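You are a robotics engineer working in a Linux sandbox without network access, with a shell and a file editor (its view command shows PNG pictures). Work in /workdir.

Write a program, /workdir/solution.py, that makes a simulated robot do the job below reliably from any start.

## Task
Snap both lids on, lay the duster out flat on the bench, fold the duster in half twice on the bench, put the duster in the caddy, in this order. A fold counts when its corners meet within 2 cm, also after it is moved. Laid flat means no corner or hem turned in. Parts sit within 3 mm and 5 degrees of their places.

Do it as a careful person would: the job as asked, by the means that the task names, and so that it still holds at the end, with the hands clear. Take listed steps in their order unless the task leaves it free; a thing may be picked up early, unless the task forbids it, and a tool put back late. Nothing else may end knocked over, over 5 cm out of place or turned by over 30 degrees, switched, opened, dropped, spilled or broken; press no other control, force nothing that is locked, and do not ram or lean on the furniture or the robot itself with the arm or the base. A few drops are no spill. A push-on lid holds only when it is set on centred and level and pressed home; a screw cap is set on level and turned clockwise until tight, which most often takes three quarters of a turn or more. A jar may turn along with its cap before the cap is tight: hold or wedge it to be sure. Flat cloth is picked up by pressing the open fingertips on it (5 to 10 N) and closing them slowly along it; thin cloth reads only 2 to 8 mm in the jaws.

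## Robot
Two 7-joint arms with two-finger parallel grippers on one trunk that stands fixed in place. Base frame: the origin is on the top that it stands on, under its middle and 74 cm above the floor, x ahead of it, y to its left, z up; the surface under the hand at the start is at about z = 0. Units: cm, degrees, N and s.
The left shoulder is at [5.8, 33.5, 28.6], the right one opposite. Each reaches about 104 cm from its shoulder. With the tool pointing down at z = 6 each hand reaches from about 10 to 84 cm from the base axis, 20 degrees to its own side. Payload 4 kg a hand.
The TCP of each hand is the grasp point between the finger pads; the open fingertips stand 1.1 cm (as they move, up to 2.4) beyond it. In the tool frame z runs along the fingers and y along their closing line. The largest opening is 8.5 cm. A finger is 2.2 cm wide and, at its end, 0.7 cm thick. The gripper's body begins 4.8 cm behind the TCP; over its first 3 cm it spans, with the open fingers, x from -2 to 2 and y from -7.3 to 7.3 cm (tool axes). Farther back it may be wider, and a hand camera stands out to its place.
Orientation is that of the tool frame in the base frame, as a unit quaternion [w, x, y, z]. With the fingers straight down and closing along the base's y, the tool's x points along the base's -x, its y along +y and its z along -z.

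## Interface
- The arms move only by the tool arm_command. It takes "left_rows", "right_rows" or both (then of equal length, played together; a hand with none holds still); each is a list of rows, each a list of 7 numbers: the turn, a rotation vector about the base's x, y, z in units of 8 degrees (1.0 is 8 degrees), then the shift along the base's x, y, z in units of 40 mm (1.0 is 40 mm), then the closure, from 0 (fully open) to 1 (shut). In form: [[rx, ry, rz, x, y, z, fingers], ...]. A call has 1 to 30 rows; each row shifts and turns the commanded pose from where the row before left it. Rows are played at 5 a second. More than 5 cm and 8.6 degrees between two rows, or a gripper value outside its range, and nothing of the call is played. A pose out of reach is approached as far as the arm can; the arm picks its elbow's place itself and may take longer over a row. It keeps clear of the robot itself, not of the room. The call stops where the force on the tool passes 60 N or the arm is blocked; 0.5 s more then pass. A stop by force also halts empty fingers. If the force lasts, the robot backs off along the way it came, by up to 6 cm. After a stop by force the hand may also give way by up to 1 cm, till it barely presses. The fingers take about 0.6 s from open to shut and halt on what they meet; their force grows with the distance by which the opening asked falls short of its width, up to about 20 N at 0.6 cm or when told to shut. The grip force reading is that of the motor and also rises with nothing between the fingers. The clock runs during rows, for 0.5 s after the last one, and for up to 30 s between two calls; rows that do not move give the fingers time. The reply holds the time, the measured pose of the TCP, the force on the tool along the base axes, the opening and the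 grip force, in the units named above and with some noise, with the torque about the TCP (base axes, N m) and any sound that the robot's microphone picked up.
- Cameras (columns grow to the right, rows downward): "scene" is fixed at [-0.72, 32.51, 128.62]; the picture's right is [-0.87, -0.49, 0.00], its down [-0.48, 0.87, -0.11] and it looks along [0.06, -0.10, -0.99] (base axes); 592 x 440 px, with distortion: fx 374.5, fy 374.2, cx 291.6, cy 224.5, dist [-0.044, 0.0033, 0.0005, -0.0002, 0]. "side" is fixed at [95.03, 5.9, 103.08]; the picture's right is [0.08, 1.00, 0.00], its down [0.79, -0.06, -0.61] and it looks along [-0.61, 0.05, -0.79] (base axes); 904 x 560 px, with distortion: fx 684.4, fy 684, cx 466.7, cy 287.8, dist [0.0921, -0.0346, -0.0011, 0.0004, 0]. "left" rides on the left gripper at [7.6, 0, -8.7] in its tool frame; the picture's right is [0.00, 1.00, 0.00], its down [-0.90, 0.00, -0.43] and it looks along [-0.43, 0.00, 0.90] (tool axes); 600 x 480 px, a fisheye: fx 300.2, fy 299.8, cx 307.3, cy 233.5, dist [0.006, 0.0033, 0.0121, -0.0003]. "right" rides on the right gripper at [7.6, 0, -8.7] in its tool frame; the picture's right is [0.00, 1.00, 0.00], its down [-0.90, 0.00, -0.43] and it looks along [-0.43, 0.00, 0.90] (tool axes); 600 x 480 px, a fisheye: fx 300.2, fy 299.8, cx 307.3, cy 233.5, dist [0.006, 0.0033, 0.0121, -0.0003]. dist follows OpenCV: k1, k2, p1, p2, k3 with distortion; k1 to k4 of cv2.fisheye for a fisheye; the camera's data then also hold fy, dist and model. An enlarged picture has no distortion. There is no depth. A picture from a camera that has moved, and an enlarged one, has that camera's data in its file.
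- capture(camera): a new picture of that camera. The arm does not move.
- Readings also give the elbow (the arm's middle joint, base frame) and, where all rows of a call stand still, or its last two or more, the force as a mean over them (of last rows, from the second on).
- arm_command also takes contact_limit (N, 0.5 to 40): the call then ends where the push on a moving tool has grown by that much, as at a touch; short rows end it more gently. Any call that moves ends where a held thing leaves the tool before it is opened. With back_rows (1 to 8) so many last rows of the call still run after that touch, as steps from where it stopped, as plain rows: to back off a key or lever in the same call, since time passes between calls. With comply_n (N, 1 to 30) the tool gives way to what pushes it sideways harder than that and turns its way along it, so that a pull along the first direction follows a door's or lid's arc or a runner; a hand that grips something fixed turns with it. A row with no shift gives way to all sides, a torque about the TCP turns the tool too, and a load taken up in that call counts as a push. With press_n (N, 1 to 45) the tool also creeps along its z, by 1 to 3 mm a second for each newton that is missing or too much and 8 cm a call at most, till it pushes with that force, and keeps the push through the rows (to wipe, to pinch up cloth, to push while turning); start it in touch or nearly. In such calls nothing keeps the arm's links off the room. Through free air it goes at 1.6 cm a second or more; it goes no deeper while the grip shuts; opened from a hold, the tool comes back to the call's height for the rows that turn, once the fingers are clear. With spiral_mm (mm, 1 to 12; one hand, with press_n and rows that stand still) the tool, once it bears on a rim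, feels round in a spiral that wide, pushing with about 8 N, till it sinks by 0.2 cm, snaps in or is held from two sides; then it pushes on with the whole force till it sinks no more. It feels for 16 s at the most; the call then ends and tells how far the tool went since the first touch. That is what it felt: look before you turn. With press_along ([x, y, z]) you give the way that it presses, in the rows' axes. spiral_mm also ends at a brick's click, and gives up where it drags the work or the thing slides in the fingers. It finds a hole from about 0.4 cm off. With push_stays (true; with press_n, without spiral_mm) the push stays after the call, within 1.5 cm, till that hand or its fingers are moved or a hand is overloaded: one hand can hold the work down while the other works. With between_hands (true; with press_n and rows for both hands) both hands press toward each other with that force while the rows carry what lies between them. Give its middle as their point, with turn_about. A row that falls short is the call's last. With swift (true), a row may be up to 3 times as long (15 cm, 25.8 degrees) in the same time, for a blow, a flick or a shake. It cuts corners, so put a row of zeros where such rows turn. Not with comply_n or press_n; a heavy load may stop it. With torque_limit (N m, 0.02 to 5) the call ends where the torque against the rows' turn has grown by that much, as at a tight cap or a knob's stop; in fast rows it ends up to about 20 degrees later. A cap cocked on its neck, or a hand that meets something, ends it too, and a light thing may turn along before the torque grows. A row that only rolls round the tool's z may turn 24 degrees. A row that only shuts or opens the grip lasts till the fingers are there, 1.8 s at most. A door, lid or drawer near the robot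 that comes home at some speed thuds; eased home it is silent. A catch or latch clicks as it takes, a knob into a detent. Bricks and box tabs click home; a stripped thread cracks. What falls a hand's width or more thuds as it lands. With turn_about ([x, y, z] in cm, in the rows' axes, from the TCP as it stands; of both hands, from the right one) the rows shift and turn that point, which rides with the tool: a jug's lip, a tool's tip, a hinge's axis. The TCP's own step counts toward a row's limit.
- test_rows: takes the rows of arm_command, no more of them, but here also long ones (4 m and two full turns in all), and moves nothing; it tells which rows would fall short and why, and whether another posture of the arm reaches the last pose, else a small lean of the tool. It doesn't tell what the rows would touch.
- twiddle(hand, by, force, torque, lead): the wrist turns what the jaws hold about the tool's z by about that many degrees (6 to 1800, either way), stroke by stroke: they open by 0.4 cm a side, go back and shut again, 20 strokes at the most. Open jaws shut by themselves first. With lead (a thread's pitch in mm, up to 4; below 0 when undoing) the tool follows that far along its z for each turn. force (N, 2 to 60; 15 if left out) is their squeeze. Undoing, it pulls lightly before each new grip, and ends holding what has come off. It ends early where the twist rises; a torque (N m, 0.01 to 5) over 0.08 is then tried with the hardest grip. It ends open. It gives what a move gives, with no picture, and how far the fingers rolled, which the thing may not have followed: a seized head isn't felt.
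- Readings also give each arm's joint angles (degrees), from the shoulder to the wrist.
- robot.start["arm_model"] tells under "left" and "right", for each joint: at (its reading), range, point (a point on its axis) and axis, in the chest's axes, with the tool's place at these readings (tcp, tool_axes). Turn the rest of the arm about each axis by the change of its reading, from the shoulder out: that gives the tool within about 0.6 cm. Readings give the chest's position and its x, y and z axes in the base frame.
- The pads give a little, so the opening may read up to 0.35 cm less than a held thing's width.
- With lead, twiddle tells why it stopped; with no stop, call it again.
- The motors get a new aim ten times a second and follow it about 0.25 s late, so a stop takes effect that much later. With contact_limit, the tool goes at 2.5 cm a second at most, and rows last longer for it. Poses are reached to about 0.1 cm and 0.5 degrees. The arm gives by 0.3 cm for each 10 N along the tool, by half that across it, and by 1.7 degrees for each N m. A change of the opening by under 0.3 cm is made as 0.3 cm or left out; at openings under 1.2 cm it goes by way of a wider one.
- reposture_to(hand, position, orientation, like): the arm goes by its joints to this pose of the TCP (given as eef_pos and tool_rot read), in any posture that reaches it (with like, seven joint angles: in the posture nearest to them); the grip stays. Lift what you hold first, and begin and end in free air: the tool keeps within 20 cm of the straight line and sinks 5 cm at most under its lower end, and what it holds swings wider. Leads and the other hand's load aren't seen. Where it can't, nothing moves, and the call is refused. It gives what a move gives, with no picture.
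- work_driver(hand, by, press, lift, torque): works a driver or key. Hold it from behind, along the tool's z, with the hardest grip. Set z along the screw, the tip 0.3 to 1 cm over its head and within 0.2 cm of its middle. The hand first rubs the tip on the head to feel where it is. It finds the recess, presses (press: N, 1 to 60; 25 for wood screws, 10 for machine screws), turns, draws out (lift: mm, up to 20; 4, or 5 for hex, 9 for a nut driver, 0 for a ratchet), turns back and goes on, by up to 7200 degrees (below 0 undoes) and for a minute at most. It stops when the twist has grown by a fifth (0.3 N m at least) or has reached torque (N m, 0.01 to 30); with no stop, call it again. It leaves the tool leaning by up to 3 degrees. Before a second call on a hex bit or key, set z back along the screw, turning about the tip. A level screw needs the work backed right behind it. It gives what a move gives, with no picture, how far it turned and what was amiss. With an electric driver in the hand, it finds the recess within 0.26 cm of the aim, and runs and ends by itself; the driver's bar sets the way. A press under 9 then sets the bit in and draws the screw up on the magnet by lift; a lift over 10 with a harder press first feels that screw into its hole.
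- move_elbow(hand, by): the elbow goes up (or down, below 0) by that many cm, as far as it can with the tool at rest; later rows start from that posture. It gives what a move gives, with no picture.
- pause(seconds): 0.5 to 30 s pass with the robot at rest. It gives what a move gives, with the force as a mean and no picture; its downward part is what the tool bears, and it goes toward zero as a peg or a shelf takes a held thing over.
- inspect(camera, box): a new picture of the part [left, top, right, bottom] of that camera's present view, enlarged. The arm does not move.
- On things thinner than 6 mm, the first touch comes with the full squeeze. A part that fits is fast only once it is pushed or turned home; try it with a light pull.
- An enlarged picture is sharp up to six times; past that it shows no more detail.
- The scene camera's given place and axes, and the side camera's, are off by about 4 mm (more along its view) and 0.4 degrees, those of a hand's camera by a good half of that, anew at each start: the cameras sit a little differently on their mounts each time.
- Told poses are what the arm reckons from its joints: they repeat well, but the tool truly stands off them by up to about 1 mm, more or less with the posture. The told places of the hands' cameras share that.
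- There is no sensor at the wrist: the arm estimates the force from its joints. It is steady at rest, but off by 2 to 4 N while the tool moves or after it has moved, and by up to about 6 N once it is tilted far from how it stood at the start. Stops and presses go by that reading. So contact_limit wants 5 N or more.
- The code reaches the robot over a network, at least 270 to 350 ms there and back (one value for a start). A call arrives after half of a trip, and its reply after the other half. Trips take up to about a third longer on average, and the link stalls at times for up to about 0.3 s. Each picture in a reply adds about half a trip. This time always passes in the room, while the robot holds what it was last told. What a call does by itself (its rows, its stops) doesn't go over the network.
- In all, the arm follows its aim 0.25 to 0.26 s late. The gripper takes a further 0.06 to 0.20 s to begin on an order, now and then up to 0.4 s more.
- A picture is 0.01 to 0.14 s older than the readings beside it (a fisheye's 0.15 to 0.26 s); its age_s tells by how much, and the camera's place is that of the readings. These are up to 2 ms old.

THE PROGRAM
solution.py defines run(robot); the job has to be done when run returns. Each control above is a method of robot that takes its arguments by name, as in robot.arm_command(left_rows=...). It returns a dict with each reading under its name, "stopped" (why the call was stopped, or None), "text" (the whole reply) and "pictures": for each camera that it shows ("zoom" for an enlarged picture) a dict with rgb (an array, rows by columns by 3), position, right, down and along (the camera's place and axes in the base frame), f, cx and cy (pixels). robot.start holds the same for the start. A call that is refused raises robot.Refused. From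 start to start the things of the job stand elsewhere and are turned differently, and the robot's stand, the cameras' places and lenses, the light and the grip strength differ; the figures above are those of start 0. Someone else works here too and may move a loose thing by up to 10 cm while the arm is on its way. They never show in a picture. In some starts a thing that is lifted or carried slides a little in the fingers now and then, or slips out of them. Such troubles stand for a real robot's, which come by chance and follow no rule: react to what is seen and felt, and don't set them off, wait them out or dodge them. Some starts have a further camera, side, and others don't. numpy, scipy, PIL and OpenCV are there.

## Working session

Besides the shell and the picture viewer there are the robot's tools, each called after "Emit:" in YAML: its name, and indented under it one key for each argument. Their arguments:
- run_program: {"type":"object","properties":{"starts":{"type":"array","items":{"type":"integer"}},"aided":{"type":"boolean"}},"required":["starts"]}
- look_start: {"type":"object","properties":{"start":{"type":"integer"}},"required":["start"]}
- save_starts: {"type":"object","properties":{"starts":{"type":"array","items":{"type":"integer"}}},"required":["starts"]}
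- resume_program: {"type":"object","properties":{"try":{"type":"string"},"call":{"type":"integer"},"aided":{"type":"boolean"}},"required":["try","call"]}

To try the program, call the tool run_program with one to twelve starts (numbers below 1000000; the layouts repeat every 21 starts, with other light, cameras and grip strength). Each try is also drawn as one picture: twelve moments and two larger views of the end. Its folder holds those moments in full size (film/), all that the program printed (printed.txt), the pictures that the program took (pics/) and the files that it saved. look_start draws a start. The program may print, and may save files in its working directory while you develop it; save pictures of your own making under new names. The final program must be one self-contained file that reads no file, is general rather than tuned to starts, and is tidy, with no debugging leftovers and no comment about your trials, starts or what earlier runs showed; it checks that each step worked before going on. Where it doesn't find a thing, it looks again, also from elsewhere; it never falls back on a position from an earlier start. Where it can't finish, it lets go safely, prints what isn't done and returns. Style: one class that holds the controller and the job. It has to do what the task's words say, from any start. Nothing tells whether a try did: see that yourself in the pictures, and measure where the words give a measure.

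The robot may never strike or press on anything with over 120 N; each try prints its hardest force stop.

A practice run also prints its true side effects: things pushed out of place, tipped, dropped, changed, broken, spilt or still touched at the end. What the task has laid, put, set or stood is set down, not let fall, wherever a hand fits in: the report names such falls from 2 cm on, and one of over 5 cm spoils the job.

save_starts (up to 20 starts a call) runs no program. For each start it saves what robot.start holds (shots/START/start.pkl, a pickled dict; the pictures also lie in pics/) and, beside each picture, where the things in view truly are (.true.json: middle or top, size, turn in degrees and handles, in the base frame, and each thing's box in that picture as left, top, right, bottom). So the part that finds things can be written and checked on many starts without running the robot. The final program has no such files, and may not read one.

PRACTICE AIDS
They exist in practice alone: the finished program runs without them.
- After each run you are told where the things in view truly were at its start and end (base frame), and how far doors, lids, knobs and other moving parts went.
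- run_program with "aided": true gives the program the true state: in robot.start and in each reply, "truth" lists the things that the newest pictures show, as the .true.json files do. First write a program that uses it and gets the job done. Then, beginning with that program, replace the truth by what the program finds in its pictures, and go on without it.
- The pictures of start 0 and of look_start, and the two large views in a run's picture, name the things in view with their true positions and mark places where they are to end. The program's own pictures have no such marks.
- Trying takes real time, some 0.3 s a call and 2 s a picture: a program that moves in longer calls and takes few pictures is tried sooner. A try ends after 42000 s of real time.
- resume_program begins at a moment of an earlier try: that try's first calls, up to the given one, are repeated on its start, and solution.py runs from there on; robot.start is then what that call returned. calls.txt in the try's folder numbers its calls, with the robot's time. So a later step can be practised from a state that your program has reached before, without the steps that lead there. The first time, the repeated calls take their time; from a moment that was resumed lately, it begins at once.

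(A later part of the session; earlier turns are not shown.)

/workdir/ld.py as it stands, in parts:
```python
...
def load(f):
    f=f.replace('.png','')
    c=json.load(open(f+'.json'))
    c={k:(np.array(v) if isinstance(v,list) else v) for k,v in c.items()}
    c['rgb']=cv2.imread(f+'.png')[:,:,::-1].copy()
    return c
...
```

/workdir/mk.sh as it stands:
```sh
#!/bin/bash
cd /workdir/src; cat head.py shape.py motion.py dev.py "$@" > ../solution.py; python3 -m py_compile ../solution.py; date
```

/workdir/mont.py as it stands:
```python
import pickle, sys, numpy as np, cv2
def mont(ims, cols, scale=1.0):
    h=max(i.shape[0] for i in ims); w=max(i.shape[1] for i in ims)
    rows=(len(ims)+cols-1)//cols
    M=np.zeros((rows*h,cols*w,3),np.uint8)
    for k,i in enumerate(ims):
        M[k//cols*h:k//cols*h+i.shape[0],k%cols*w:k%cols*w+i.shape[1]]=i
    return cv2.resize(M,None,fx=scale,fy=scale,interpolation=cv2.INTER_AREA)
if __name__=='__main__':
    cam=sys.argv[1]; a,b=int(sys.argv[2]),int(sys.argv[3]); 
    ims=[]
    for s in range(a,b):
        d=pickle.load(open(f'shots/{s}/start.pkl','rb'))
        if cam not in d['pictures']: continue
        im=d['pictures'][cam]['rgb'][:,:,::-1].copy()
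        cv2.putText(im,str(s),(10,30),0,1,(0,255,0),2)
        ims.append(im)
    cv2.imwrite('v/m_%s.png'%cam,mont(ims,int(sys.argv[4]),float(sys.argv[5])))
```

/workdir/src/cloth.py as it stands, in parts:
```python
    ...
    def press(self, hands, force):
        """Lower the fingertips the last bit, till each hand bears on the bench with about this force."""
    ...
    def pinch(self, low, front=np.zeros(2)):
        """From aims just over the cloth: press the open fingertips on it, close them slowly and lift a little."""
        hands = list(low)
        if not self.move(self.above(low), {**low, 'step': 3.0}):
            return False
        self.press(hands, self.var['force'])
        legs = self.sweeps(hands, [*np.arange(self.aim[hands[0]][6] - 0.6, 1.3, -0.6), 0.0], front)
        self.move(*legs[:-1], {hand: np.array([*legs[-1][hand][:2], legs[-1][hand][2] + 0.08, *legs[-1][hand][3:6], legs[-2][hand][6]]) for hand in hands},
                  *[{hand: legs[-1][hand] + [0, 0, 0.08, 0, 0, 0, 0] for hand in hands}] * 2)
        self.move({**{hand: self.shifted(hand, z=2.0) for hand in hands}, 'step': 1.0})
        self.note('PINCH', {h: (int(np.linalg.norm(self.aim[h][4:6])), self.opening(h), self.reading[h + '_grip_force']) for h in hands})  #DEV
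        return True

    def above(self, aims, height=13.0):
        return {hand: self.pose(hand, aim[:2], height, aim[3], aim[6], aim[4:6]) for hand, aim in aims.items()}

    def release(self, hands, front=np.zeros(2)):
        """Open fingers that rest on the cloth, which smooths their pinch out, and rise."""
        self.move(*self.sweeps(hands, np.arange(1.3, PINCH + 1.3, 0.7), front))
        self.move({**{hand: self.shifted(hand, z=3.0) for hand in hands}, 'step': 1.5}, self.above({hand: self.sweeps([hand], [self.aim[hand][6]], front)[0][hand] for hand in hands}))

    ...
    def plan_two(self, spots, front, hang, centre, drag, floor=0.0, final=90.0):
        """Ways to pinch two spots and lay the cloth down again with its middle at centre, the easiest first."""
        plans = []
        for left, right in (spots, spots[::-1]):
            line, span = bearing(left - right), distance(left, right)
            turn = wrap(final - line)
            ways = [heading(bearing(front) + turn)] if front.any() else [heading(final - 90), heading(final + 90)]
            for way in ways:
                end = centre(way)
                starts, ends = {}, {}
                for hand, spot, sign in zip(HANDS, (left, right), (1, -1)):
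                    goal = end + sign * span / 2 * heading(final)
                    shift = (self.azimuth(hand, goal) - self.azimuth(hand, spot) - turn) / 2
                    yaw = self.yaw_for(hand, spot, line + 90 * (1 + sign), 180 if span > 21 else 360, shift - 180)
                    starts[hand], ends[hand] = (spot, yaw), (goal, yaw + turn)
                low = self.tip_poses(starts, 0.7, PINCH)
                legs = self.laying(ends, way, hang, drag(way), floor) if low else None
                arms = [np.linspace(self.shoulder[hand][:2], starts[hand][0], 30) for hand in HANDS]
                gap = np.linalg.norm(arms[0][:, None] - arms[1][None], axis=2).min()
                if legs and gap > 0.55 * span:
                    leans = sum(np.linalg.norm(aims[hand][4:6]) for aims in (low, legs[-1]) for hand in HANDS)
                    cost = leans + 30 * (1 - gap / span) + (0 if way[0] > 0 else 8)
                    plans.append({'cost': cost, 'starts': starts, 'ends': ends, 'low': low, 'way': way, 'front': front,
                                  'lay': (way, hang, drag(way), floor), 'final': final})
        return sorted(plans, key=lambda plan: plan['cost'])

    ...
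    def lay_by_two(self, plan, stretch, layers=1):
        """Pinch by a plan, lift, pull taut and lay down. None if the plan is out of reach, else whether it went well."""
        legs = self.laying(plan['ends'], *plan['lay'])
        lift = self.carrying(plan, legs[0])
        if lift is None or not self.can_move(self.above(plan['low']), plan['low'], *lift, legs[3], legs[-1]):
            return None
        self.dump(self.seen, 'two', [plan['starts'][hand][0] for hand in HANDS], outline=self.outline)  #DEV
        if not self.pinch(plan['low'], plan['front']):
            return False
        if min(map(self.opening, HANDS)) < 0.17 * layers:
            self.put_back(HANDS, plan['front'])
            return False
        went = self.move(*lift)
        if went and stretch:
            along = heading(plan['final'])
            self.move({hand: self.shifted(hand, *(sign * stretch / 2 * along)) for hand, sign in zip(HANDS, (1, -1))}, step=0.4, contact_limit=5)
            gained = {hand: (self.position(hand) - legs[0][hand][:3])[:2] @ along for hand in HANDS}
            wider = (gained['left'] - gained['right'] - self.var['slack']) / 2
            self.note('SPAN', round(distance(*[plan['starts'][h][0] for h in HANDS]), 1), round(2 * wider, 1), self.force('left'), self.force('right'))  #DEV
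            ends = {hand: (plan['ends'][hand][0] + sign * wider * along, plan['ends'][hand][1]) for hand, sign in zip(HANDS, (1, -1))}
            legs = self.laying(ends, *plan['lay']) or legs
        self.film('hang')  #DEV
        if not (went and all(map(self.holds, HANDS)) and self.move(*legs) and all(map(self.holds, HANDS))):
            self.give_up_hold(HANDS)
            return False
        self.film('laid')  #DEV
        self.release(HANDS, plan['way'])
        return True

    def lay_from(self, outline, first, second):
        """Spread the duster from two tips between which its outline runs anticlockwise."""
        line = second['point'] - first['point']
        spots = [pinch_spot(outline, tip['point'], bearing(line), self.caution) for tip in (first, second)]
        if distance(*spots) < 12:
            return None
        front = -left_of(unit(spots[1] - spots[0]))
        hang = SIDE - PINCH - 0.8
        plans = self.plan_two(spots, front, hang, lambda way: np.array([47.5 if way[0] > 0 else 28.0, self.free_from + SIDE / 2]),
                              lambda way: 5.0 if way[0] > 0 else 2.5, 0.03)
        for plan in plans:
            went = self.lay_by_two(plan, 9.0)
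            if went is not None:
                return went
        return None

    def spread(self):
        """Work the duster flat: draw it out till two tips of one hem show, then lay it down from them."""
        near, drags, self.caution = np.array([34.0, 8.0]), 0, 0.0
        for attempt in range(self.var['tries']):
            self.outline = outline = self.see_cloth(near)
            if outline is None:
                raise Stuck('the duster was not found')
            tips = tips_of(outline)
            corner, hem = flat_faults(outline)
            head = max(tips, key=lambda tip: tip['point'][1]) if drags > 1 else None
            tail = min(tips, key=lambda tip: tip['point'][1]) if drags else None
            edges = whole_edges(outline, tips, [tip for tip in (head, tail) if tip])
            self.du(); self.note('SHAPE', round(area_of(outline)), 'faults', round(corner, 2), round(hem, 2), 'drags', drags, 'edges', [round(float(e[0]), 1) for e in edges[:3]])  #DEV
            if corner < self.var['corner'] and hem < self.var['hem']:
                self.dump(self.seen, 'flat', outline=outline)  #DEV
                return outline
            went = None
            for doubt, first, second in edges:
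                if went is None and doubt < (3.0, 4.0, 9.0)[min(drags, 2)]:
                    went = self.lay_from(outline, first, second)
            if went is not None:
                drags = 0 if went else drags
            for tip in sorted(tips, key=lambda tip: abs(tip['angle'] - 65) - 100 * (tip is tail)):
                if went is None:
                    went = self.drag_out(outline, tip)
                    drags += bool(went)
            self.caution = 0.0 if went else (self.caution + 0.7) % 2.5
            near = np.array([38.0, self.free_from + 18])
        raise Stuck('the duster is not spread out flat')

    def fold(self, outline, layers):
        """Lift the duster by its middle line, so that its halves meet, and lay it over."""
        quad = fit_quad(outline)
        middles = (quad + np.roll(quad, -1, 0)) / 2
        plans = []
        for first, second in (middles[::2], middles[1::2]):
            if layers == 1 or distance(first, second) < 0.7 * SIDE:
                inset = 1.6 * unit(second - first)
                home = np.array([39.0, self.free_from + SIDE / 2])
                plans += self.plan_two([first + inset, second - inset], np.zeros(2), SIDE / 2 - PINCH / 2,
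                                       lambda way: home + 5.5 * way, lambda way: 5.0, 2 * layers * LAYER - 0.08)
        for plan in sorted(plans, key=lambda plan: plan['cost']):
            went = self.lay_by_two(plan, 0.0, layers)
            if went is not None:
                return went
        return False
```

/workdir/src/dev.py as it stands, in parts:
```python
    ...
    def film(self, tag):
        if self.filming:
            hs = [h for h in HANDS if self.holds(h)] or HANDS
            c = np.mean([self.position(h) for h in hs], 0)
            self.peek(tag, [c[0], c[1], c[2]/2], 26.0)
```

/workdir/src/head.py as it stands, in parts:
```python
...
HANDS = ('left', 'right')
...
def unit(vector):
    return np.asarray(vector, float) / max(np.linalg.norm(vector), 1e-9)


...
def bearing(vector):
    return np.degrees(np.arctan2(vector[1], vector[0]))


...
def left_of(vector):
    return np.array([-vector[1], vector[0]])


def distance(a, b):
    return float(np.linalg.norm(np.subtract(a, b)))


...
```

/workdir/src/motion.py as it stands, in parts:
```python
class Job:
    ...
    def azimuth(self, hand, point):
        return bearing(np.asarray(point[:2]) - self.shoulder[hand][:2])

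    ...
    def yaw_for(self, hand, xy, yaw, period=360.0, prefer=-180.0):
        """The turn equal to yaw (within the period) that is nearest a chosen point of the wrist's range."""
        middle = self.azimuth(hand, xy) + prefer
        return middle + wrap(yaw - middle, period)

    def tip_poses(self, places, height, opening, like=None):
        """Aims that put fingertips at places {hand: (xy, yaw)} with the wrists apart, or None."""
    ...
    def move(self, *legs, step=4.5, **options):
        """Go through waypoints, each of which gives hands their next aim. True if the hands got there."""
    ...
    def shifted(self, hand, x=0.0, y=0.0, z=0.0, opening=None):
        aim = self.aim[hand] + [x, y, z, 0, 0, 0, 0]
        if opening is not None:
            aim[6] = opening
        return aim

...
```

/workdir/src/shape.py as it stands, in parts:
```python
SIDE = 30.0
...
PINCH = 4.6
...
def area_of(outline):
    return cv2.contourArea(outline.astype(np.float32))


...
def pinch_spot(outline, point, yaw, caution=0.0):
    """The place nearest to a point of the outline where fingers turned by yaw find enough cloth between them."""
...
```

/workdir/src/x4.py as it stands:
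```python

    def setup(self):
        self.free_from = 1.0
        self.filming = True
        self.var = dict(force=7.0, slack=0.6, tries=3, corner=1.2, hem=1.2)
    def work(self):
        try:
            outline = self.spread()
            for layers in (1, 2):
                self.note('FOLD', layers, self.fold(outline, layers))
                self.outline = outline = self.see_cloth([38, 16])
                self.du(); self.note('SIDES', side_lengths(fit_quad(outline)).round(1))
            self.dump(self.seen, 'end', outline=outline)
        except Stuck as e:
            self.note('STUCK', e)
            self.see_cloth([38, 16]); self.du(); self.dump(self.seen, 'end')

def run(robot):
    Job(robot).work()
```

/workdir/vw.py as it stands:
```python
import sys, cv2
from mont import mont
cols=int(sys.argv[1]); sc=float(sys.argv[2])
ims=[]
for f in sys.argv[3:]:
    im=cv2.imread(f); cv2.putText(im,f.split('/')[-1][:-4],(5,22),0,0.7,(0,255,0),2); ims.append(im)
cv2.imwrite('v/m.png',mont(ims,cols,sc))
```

```bash
cd /workdir; python3 vw.py 3 0.95 $(ls runs/009_start0/[pv]*.png | sort -t/ -k3.2); cut -c1-190 runs/009_start0/log.txt | head -32; grep -v '^  \.' runs/009_start0/log.txt | tail -n +8 | cut -c1-170
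```

```text
  . t=71.5 (0s) L [34.5, 8.0, 35.0] y-180 l0 F[1, 1, -2] w8.53 g0.1 R [38.0, -19.0, 26.0] y-132 l0 F[0, -1, -1] w8.53 g0.0 
DUSTER  own [[48.6, 28.7, 0.1], [52.8, 1.1, 0.4], [22.1, 3.9, 0.4], [27.1, 31.1, 0.1]] open 0.82 top 3.3
SHAPE 791 faults 3.27 6.25 drags 0 edges [0.8, 4.0, 4.4]
  . t=77.5 (5s) L [25.0, 6.5, 2.7] y-185 l0 F[1, 0, -1] w4.57 g0.0 R [51.8, 4.4, 2.9] y-5 l0 F[-1, 0, -1] w4.57 g0.0 
  . t=78.7 (7s) L [25.1, 6.4, 2.4] y-185 l0 F[2, -1, 1] w4.57 g0.0 R [51.8, 4.4, 2.5] y-5 l0 F[-1, 0, 0] w4.57 g0.0 
  . t=80.0 (10s) L [25.1, 6.4, 2.4] y-185 l0 F[1, 0, 4] w4.57 g0.5 R [51.8, 4.4, 2.3] y-5 l0 F[-2, 0, 3] w4.61 g0.7 
  . t=81.2 (12s) L [25.1, 6.4, 2.3] y-185 l0 F[1, 0, 7] w4.61 g0.6 R [51.9, 4.4, 2.3] y-5 l0 F[-2, 0, 5] w4.61 g0.6 
  . t=88.8 (34s) L [25.3, 8.7, 2.6] y-185 l0 F[1, -1, 4] w0.32 g7.1 R [52.0, 6.7, 2.6] y-5 l0 F[1, 0, 2] w0.29 g8.4 
  . t=90.1 (39s) L [25.2, 8.7, 4.4] y-185 l0 F[2, -1, -2] w0.32 g6.5 R [52.0, 6.7, 4.3] y-5 l0 F[-2, 0, -2] w0.29 g9.2 
PINCH {'left': (0, 0.32, 6.5), 'right': (0, 0.29, 9.2)}
  . t=95.1 (55s) L [55.1, 29.0, 30.1] y-270 l16 F[2, -1, -3] w0.29 g6.2 R [55.0, 2.4, 30.2] y-90 l8 F[0, -1, -1] w0.29 g8.1 
  . t=96.8 (61s) L [55.1, 29.5, 30.1] y-270 l16 F[1, -4, -2] w0.29 g5.9 R [55.0, 1.8, 30.2] y-90 l8 F[0, 2, -1] w0.29 g8.8 {'contact_limit': 5} stopped in row 4 (right hand): the force on th
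SPAN 26.8 0.5 [ 1.3 -3.7 -2.4] [-0.5  1.6 -1.3]
  . t=102.7 (83s) L [27.9, 29.2, 2.8] y-270 l16 F[0, 0, 4] w0.29 g6.8 R [28.1, 2.1, 2.7] y-90 l8 F[0, 0, 4] w0.29 g8.5 
  . t=107.5 (100s) L [25.3, 29.0, 2.4] y-270 l16 F[2, 1, 4] w5.54 g0.9 R [25.4, 2.0, 2.3] y-90 l8 F[1, 0, 2] w5.54 g0.9 
  . t=109.2 (104s) L [25.2, 29.2, 13.0] y-270 l16 F[1, -1, -2] w5.51 g0.0 R [25.3, 2.0, 13.0] y-90 l8 F[-1, 1, -2] w5.51 g0.0 
  . t=114.5 (107s) L [38.5, 19.1, 35.1] y-180 l0 F[1, 0, -1] w8.53 g0.1 R [38.0, -19.0, 26.0] y-90 l0 F[-1, 0, -1] w8.5 g0.1 
DUSTER  own [[51.4, 2.0, 0.1], [24.3, 2.9, 0.1], [21.7, 31.8, 0.1], [49.7, 33.2, 0.1]] open 0.85 top 2.6
SHAPE 814 faults 0.66 5.25 drags 0 edges [0.3, 0.9, 1.3]
  . t=119.4 (111s) L [46.7, 31.7, 2.8] y-267 l0 F[2, 0, -2] w4.61 g0.1 R [48.2, 3.6, 2.9] y-87 l0 F[0, 0, -2] w4.57 g0.0 
  . t=120.6 (114s) L [46.7, 31.7, 2.5] y-267 l0 F[2, -1, -2] w4.61 g0.1 R [48.2, 3.6, 2.5] y-87 l0 F[0, 0, -1] w4.57 g0.0 
  . t=121.8 (116s) L [46.7, 31.7, 2.3] y-267 l0 F[1, 0, 3] w4.64 g0.6 R [48.3, 3.6, 2.3] y-87 l0 F[0, -1, 2] w4.57 g0.9 
  . t=123.0 (119s) L [46.7, 31.7, 2.3] y-267 l0 F[0, 0, 5] w4.64 g0.9 R [48.3, 3.7, 2.3] y-87 l0 F[-1, -2, 4] w4.61 g0.7 
  . t=130.7 (145s) L [44.4, 31.6, 2.6] y-267 l0 F[1, 1, 5] w0.36 g2.8 R [46.0, 3.5, 2.6] y-87 l0 F[0, -1, 4] w0.29 g8.4 
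  . t=132.4 (151s) L [44.4, 31.5, 4.3] y-267 l0 F[1, 0, -3] w0.25 g19.4 R [45.9, 3.4, 4.3] y-87 l0 F[-1, -1, -1] w0.29 g8.5 
PINCH {'left': (0, 0.25, 19.4), 'right': (0, 0.29, 8.5)}
  . t=136.9 (164s) L [17.8, 29.8, 30.1] y-270 l8 F[2, -1, -2] w0.25 g19.9 R [17.8, 1.9, 30.1] y-90 l0 F[-1, 0, -1] w0.29 g8.2 
  . t=138.5 (167s) L [17.9, 30.2, 30.2] y-270 l8 F[1, -4, -1] w0.25 g20.2 R [17.9, 1.4, 30.1] y-90 l0 F[-2, 2, -2] w0.29 g8.3 {'contact_limit': 5} stopped in row 4 (right hand): the force on
SPAN 28.0 0.5 [ 1.  -3.9 -1. ] [-1.8  2.4 -1.8]
  . t=144.1 (181s) L [47.5, 30.2, 2.7] y-270 l0 F[-1, 0, 9] w0.25 g19.6 R [47.6, 1.8, 2.7] y-90 l0 F[-2, 1, 6] w0.29 g8.3 
  . t=146.9 (192s) L [50.2, 30.2, 2.2] y-270 l0 F[0, -1, 7] w5.65 g2.3 R [50.3, 1.8, 2.1] y-90 l0 F[-5, 0, 4] w5.47 g0.3 
  . t=148.7 (196s) L [50.3, 30.3, 13.0] y-270 l0 F[1, 0, -1] w5.51 g0.0 R [50.3, 1.7, 13.0] y-90 l0 F[-2, 0, -1] w5.44 g0.0 
SPAN 28.0 0.5 [ 1.  -3.9 -1. ] [-1.8  2.4 -1.8]
DUSTER  own [[54.5, 0.7, 0.1], [26.4, -0.8, 0.7], [24.0, 30.4, 0.4], [52.5, 30.2, 0.1]] open 0.87 top 2.6
SHAPE 831 faults 0.5 4.28 drags 0 edges [0.4, 1.2, 2.0]
PINCH {'left': (13, 0.29, 19.9), 'right': (3, 0.25, 19.5)}
SPAN 27.8 0.5 [ 1.  -3.2 -1.3] [-2.2  2.2 -2.8]
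STUCK the duster is not spread out flat
DUSTER  own [[51.4, -0.5, 0.1], [24.3, 1.8, 0.1], [22.0, 30.9, 0.1], [51.3, 30.5, 0.1]] open 0.86 top 2.7
```

View /workdir/v/m.png

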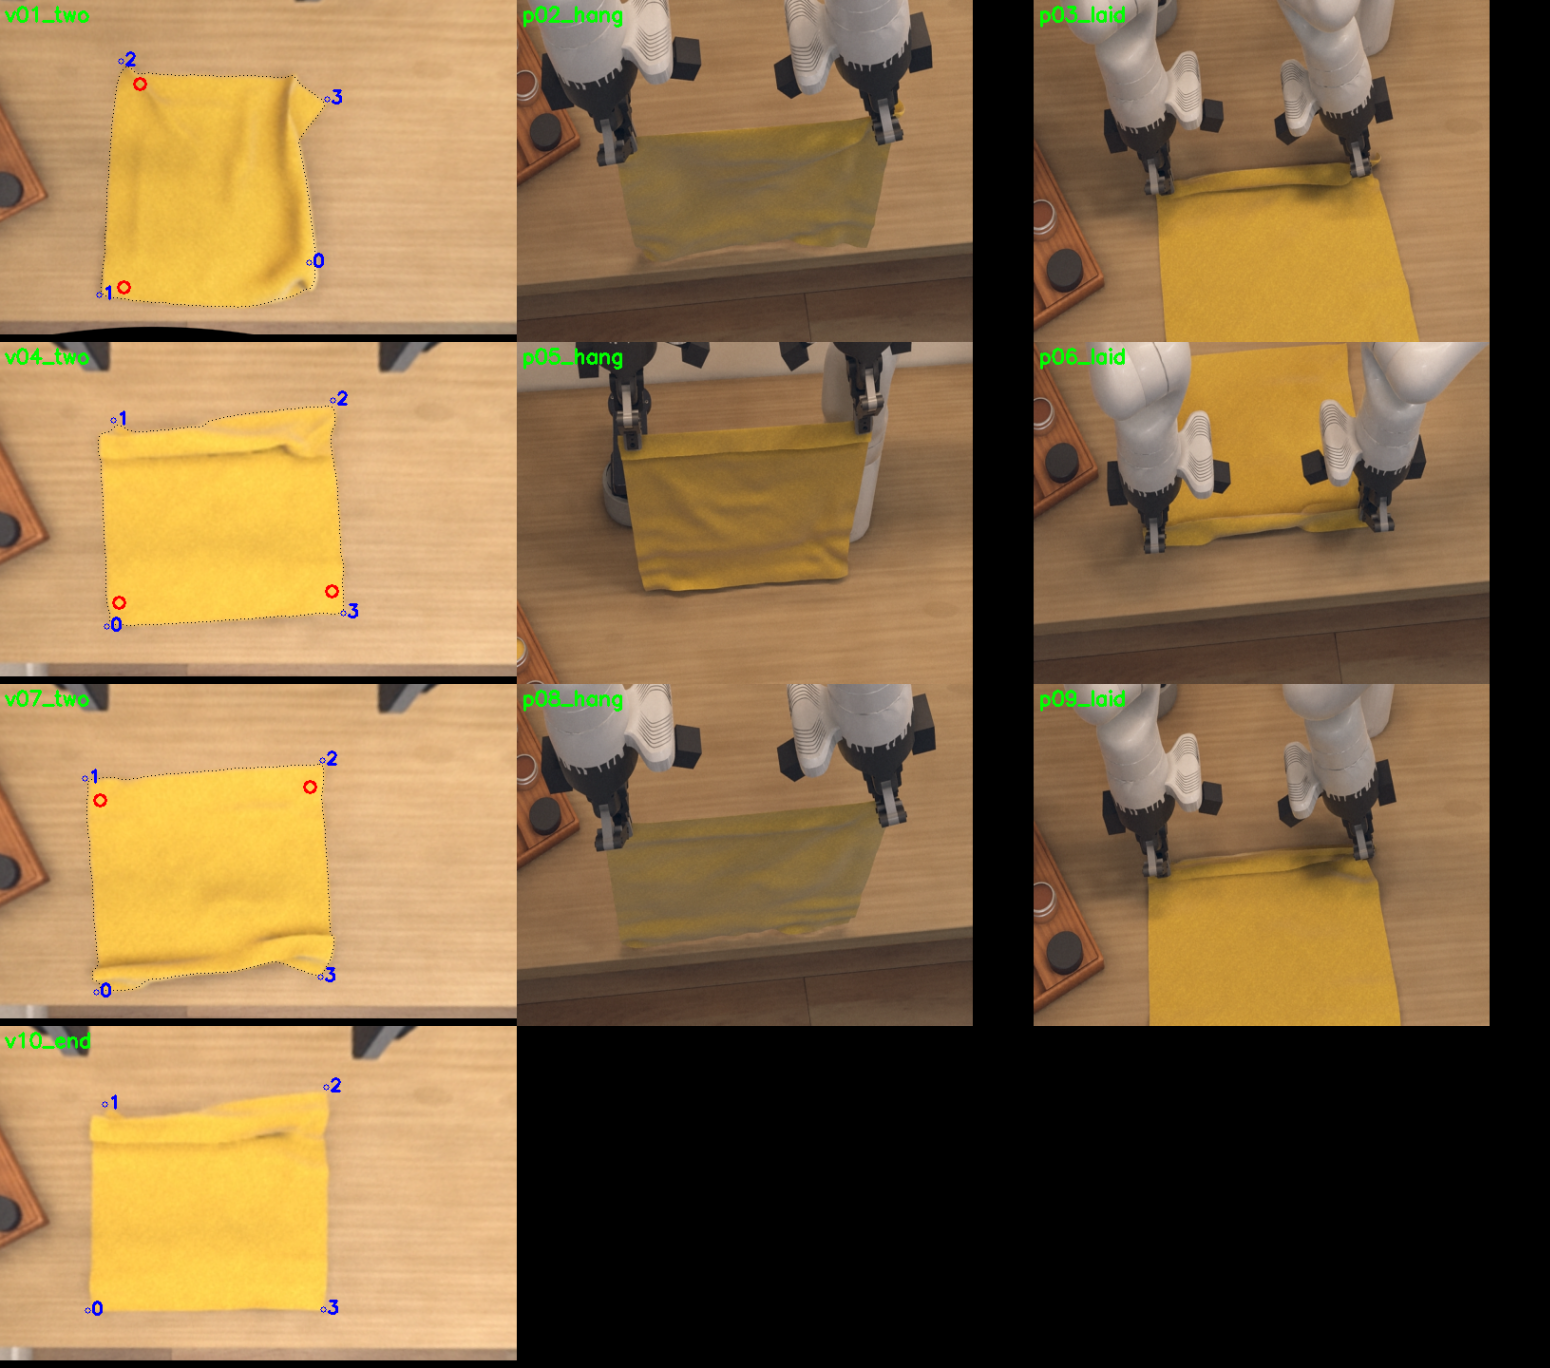

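```bash
cd /workdir && python3 - <<'E'
import json,glob
xs=set()
for s in range(40):
    for f in glob.glob(f'shots/{s}/pics/*scene.true.json'):
        t=json.load(open(f)); t=t if isinstance(t,list) else t['things']
        for k in t:
            if k['name']=='bench': xs.add((tuple(k['top']),tuple(k['size'])))
print(xs)
s=open('src/cloth.py').read()
s=s.replace('''        self.release(HANDS, plan['way'])
        return True
''','''        return True
''')
a=s.index("    def lay_from(");b=s.index("    def spread(")
s=s[:a]+'''    def lay_from(self, outline, first, second):
        """Spread the duster from two tips between which its outline runs anticlockwise.

        A nearly open duster is let go at the bench's front edge, where the pinched hem can drop open.
        """
        line = second['point'] - first['point']
        spots = [pinch_spot(outline, tip['point'], bearing(line), self.caution) for tip in (first, second)]
        if distance(*spots) < 12:
            return None
        last = area_of(outline) > 0.72 * SIDE ** 2 and distance(*spots) > SIDE - 6
        ahead = self.front_edge - (0.3 if last else 8.0)
        plans = self.plan_two(spots, -left_of(unit(spots[1] - spots[0])), SIDE - PINCH - 0.8,
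                              lambda way: np.array([ahead if way[0] > 0 else 28.0, self.free_from + SIDE / 2]),
                              lambda way: ahead - 47.0 + 3.0 if way[0] > 0 else 2.5, 0.03)
        for plan in plans:
            went = self.lay_by_two(plan, 9.0)
            if went:
                self.release(HANDS, plan['way'])
                self.film('released')  #DEV
                if last and plan['way'][0] > 0:
                    self.draw_back()
            if went is not None:
                return went
        return None

    def draw_back(self):
        """Slide the spread duster back from the bench's edge, with fingertips pressed on its near hem."""
        near, ends = self.front_edge - (SIDE - PINCH - 0.8) + 3.0, {}
        for hand, sign in zip(HANDS, (1, -1)):
            spot = np.array([near - 7.5, self.free_from + SIDE / 2 + sign * 11.5])
            ends[hand] = (spot, self.yaw_for(hand, spot, 0.0, 180, self.aim[hand][3] - self.azimuth(hand, spot)))
        low = {hand: aim + [7.5, 0, 0, 0, 0, 0, 0] for hand, aim in self.tip_poses(ends, 0.7, 0.0).items()}
        if self.move(self.above(low), {**low, 'step': 3.0}):
            self.press(HANDS, 5.0)
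            self.move({**{hand: self.shifted(hand, x=-7.5) for hand in HANDS}, 'step': 1.0})
        self.move({**{hand: self.shifted(hand, z=2.0) for hand in HANDS}, 'step': 1.0}, self.above(self.aim))

    def slide_off(self, hands, way):
        """Let go of a fold: loosen the fingers and draw them over it, which lays it flat."""
        self.move({hand: self.shifted(hand, *(0.6 * way), 0.3, 1.8) for hand in hands})
        self.move({**{hand: self.shifted(hand, *(4.0 * way), 0.1) for hand in hands}, 'step': 1.0},
                  {hand: self.shifted(hand, *(4.5 * way), 3.0) for hand in hands})
        self.move(self.above({hand: self.aim[hand] for hand in hands}))

'''+s[b:]
s=s.replace('''            went = self.lay_by_two(plan, 0.0, layers)
''','''            went = self.lay_by_two(plan, 0.0, layers)
            if went:
                self.slide_off(HANDS, plan['way'])
''')
s=s.replace("(0 if way[0] > 0 else 8)","(0 if way[0] > 0 else 30)")
s=s.replace('''            for doubt, first, second in edges:
''','''            for doubt, first, second in sorted(edges, key=lambda edge: edge[0] + 0.8 * unit(edge[1]['point'] - edge[2]['point'])[1]):
''')
open('src/cloth.py','w').write(s)
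s=open('src/x4.py').read()
s=s.replace("self.filming = True","self.filming = True; self.front_edge = 55.5")
open('src/x4.py','w').write(s)
E
./mk.sh cloth.py x4.py; python3 fake.py 0 runs/009_start0/v10*.pkl; cut -c1-150 /tmp/fk/log.txt | head -24; tail -3 runs/009_start0/calls.txt
```

```text
{((16.5, 25.0, 0.0), (162.0, 78.0)), ((16.5, 30.0, 0.0), (162.0, 78.0)), ((16.5, 35.0, 0.0), (162.0, 78.0))}
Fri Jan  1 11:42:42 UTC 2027
  . t=6.7 (0s) L [34.5, 8.0, 35.0] y-180 l0 F[0, 0, 0] w8.53 g20 R [38.0, -19.0, 26.0] y0 l0 F[0, 0, 0] w8.53 g20 
DUSTER  own [[51.4, -0.5, 0.1], [24.3, 1.8, 0.1], [22.0, 30.9, 0.1], [51.3, 30.5, 0.1]] open 0.86 top 2.7
SHAPE 833 faults 0.85 5.63 drags 0 edges [0.3, 0.7, 0.9]
  . t=10.6 (0s) L [48.3, 29.2, 2.9] y-270 l0 F[0, 0, 0] w4.6 g20 R [48.5, 1.4, 2.9] y-90 l0 F[0, 0, 0] w4.6 g20 
  . t=11.8 (0s) L [48.3, 29.2, 2.5] y-270 l0 F[0, 0, 0] w4.6 g20 R [48.5, 1.4, 2.5] y-90 l0 F[0, 0, 0] w4.6 g20 
  . t=13.1 (0s) L [48.3, 29.2, 2.1] y-270 l0 F[0, 0, 7] w4.6 g20 R [48.5, 1.4, 2.1] y-90 l0 F[0, 0, 7] w4.6 g20 
  . t=15.5 (0s) L [46.0, 29.2, 2.4] y-270 l0 F[0, 0, 5] w0.5 g20 R [46.2, 1.4, 2.4] y-90 l0 F[0, 0, 5] w0.5 g20 
  . t=16.8 (0s) L [46.0, 29.2, 4.4] y-270 l0 F[0, 0, 0] w0.5 g20 R [46.2, 1.4, 4.4] y-90 l0 F[0, 0, 0] w0.5 g20 
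PINCH {'left': (0, 0.5, 20), 'right': (0, 0.5, 20)}
  . t=21.1 (0s) L [19.4, 29.9, 30.0] y-270 l2 F[0, 0, 0] w0.5 g20 R [19.4, 2.1, 30.0] y-90 l0 F[0, 0, 0] w0.5 g20 
  . t=24.4 (0s) L [19.4, 34.4, 30.0] y-270 l2 F[0, 0, 0] w0.5 g20 R [19.4, -2.4, 30.0] y-90 l0 F[0, 0, 0] w0.5 g20 {'contact_limit': 5} 
SPAN 27.8 8.4 [0. 0. 0.] [0. 0. 0.]
  . t=29.9 (0s) L [55.2, 34.1, 2.4] y-270 l0 F[0, 0, 4] w0.5 g20 R [55.2, -2.1, 2.4] y-90 l0 F[0, 0, 4] w0.5 g20 
  . t=32.1 (0s) L [58.0, 34.1, 2.0] y-270 l0 F[0, 0, 3] w5.5 g20 R [58.0, -2.1, 2.0] y-90 l0 F[0, 0, 3] w5.5 g20 
  . t=33.8 (0s) L [58.0, 34.1, 13.0] y-270 l0 F[0, 0, 0] w5.5 g20 R [58.0, -2.1, 13.0] y-90 l0 F[0, 0, 0] w5.5 g20 
  . t=37.9 (0s) L [34.2, 27.5, 3.2] y-360 l8 F[0, 0, 0] w0.5 g20 R [33.9, 4.5, 3.1] y-180 l0 F[0, 0, 0] w0.5 g20 
  . t=39.1 (0s) L [34.2, 27.5, 2.8] y-360 l8 F[0, 0, 0] w0.5 g20 R [33.9, 4.5, 2.7] y-180 l0 F[0, 0, 0] w0.5 g20 
  . t=40.4 (0s) L [34.2, 27.5, 2.4] y-360 l8 F[0, 0, 4] w0.5 g20 R [33.9, 4.5, 2.3] y-180 l0 F[0, 0, 8] w0.5 g20 
  . t=41.6 (0s) L [34.2, 27.5, 2.4] y-360 l8 F[0, 0, 5] w0.5 g20 R [33.9, 4.5, 2.4] y-180 l0 F[0, 0, 5] w0.5 g20 
  . t=44.1 (0s) L [26.7, 27.5, 2.4] y-360 l8 F[0, 0, 5] w0.5 g20 R [26.4, 4.5, 2.4] y-180 l0 F[0, 0, 5] w0.5 g20 
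  . t=45.8 (0s) L [26.7, 27.5, 13.0] y-360 l8 F[0, 0, 0] w0.5 g20 R [26.4, 4.5, 13.0] y-180 l0 F[0, 0, 0] w0.5 g20 
  . t=52.6 (0s) L [38.5, 19.0, 35.0] y-180 l0 F[0, 0, 0] w8.53 g20 R [38.0, -19.0, 26.0] y-180 l0 F[0, 0, 0] w8.53 g20 
  . t=53.9 (0s) L [38.5, 19.0, 35.0] y-180 l0 F[0, 0, 0] w8.53 g20 R [38.0, -19.0, 26.0] y-180 l0 F[0, 0, 0] w8.53 g20 
DUSTER  own [[51.4, -0.5, 0.1], [24.3, 1.8, 0.1], [22.0, 30.9, 0.1], [51.3, 30.5, 0.1]] open 0.86 top 2.7
75 188.7 s arm_command
76 193.9 s arm_command
77 194.3 s capture
```

```bash
cd /workdir && sed -i "s/self.yaw_for(hand, spot, 0.0, 180, self.aim\[hand\]\[3\] - self.azimuth(hand, spot))/self.yaw_for(hand, spot, 0.0, 180)/" src/cloth.py && sed -i 's/tries=3/tries=2/' src/x4.py && ./mk.sh cloth.py x4.py
```

```text
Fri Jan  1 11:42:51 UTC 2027
```

Emit:
resume_program:
  try: "009_start0"
  call: 76
  aided: true

```text
start 0: the program ran to its end; ended at 290 s after 45 calls; force stops 0; side effects: none; picture: runs/010_start0/film.png
truly, at the start (base frame, cm): pot lid middle [20.3, -20.7, 3.0], turned 28.0 degrees; pot lid middle [39.1, -10.8, 3.0], turned 28.0 degrees; duster middle [29.8, 3.9, 2.4], its own corners [[34.2, 11.5, 0.1], [39.7, 2.2, 0.1], [26.8, 6.6, 5.6], [25.2, 14.1, 0.1]], 20% lying open; bench top [16.5, 35.0, 0.0], turned -90.0 degrees; caddy top [36.5, -28.7, 0.6], turned -152.0 degrees; yellow plug middle [35.8, 75.5, 2.1], turned 90.0 degrees; yellow lead middle [45.3, 79.3, 1.7]; caddy middle [34.8, -25.5, 2.3], turned 28.0 degrees; yellow plug middle [35.8, 83.0, 2.1], turned 90.0 degrees; red plug middle [35.8, 87.5, 2.1], turned 90.0 degrees; red lead middle [45.3, 91.2, 1.7]; red plug middle [35.8, 95.0, 2.1], turned 90.0 degrees
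truly, at the end (base frame, cm): pot lid middle [20.3, -20.7, 3.0], turned 28.0 degrees; pot lid middle [39.1, -10.8, 3.0], turned 28.0 degrees; duster middle [41.4, 16.0, 0.3], its own corners [[34.6, 0.5, 0.2], [34.5, 0.3, 0.7], [33.2, 31.7, 0.1], [35.1, 31.8, 0.1]], 50% lying open; bench top [16.5, 35.0, 0.0], turned -90.0 degrees; caddy top [36.5, -28.7, 0.6], turned -152.0 degrees; caddy middle [34.8, -25.5, 2.3], turned 28.0 degrees
```

```bash
cd /workdir; python3 vw.py 4 0.75 $(ls runs/010_start0/[pv]*.png | sort -t/ -k3.2); grep -v '^  \.' runs/010_start0/log.txt | cut -c1-170; tail -16 runs/010_start0/log.txt | cut -c1-190
```

```text
DUSTER  own [[51.4, -0.5, 0.1], [24.3, 1.8, 0.1], [22.0, 30.9, 0.1], [51.3, 30.5, 0.1]] open 0.86 top 2.7
SHAPE 830 faults 0.94 5.86 drags 0 edges [0.3, 1.0, 1.1]
PINCH {'left': (0, 0.25, 20.0), 'right': (0, 0.25, 20.2)}
SPAN 27.8 0.3 [ 0.5 -4.2 -0.9] [-0.8  2.4 -1.6]
DUSTER  own [[53.6, 0.3, 0.1], [22.5, 1.1, 0.6], [22.4, 31.9, 0.1], [53.6, 31.4, 0.1]] open 0.99 top 0.7
SHAPE 955 faults 0.89 1.16 drags 0 edges [0.2, 0.2, 0.9]
PINCH {'left': (0, 0.32, 6.1), 'right': (0, 0.25, 20.1)}
FOLD 1 True
DUSTER  own [[34.6, 0.5, 0.2], [34.5, 0.3, 0.7], [33.2, 31.7, 0.1], [35.1, 31.8, 0.1]] open 0.5 top 1.6
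SIDES [31.5 15.1 31.3 15.2]
FOLD 2 False
DUSTER  own [[34.6, 0.5, 0.2], [34.5, 0.3, 0.7], [33.2, 31.7, 0.1], [35.1, 31.8, 0.1]] open 0.5 top 1.6
SIDES [31.6 15.  31.3 15.3]
  . t=266.9 (140s) L [38.6, 30.1, 2.7] y-269 l0 F[3, -1, 9] w0.4 g7.0 R [38.7, 2.2, 2.6] y-89 l0 F[-1, 1, 3] w0.5 g3.0 
  . t=268.6 (144s) L [38.4, 30.3, 4.3] y-269 l0 F[0, 0, -1] w0.32 g6.1 R [38.7, 2.2, 4.3] y-89 l0 F[0, -1, -1] w0.25 g20.1 
PINCH {'left': (0, 0.32, 6.1), 'right': (0, 0.25, 20.1)}
  . t=271.4 (151s) L [26.8, 30.0, 18.3] y-270 l0 F[1, -1, -1] w0.32 g6.0 R [26.8, 1.9, 18.3] y-90 l0 F[0, 0, -1] w0.25 g19.5 
  . t=275.4 (162s) L [44.6, 30.0, 2.7] y-270 l0 F[1, 0, 5] w0.32 g6.7 R [44.6, 1.9, 2.7] y-90 l0 F[-1, 1, 1] w0.25 g19.7 
  . t=277.4 (168s) L [45.2, 30.0, 2.9] y-270 l0 F[2, -1, -1] w1.84 g0.1 R [45.2, 2.0, 2.9] y-90 l0 F[-1, 0, -1] w1.76 g0.0 
  . t=279.5 (172s) L [49.7, 30.0, 6.0] y-270 l0 F[1, -1, -1] w1.84 g0.2 R [49.7, 1.9, 5.9] y-90 l0 F[0, 0, -2] w1.76 g0.0 
  . t=281.4 (173s) L [49.7, 30.0, 13.0] y-270 l0 F[2, 0, -1] w1.84 g0.1 R [49.7, 1.9, 13.0] y-90 l0 F[0, 1, 0] w1.76 g0.1 
FOLD 1 True
  . t=287.2 (175s) L [38.5, 16.1, 35.1] y-180 l0 F[0, 0, -2] w8.53 g0.0 R [38.1, -19.2, 26.1] y-90 l0 F[-1, 0, -1] w8.53 g0.1 
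DUSTER  own [[34.6, 0.5, 0.2], [34.5, 0.3, 0.7], [33.2, 31.7, 0.1], [35.1, 31.8, 0.1]] open 0.5 top 1.6
SIDES [31.5 15.1 31.3 15.2]
FOLD 2 False
  . t=289.4 (177s) L [38.5, 16.1, 35.1] y-180 l0 F[0, 0, -2] w8.53 g0.2 R [38.0, -19.2, 26.1] y-90 l0 F[-1, 0, -1] w8.53 g0.1 
DUSTER  own [[34.6, 0.5, 0.2], [34.5, 0.3, 0.7], [33.2, 31.7, 0.1], [35.1, 31.8, 0.1]] open 0.5 top 1.6
SIDES [31.6 15.  31.3 15.3]
```

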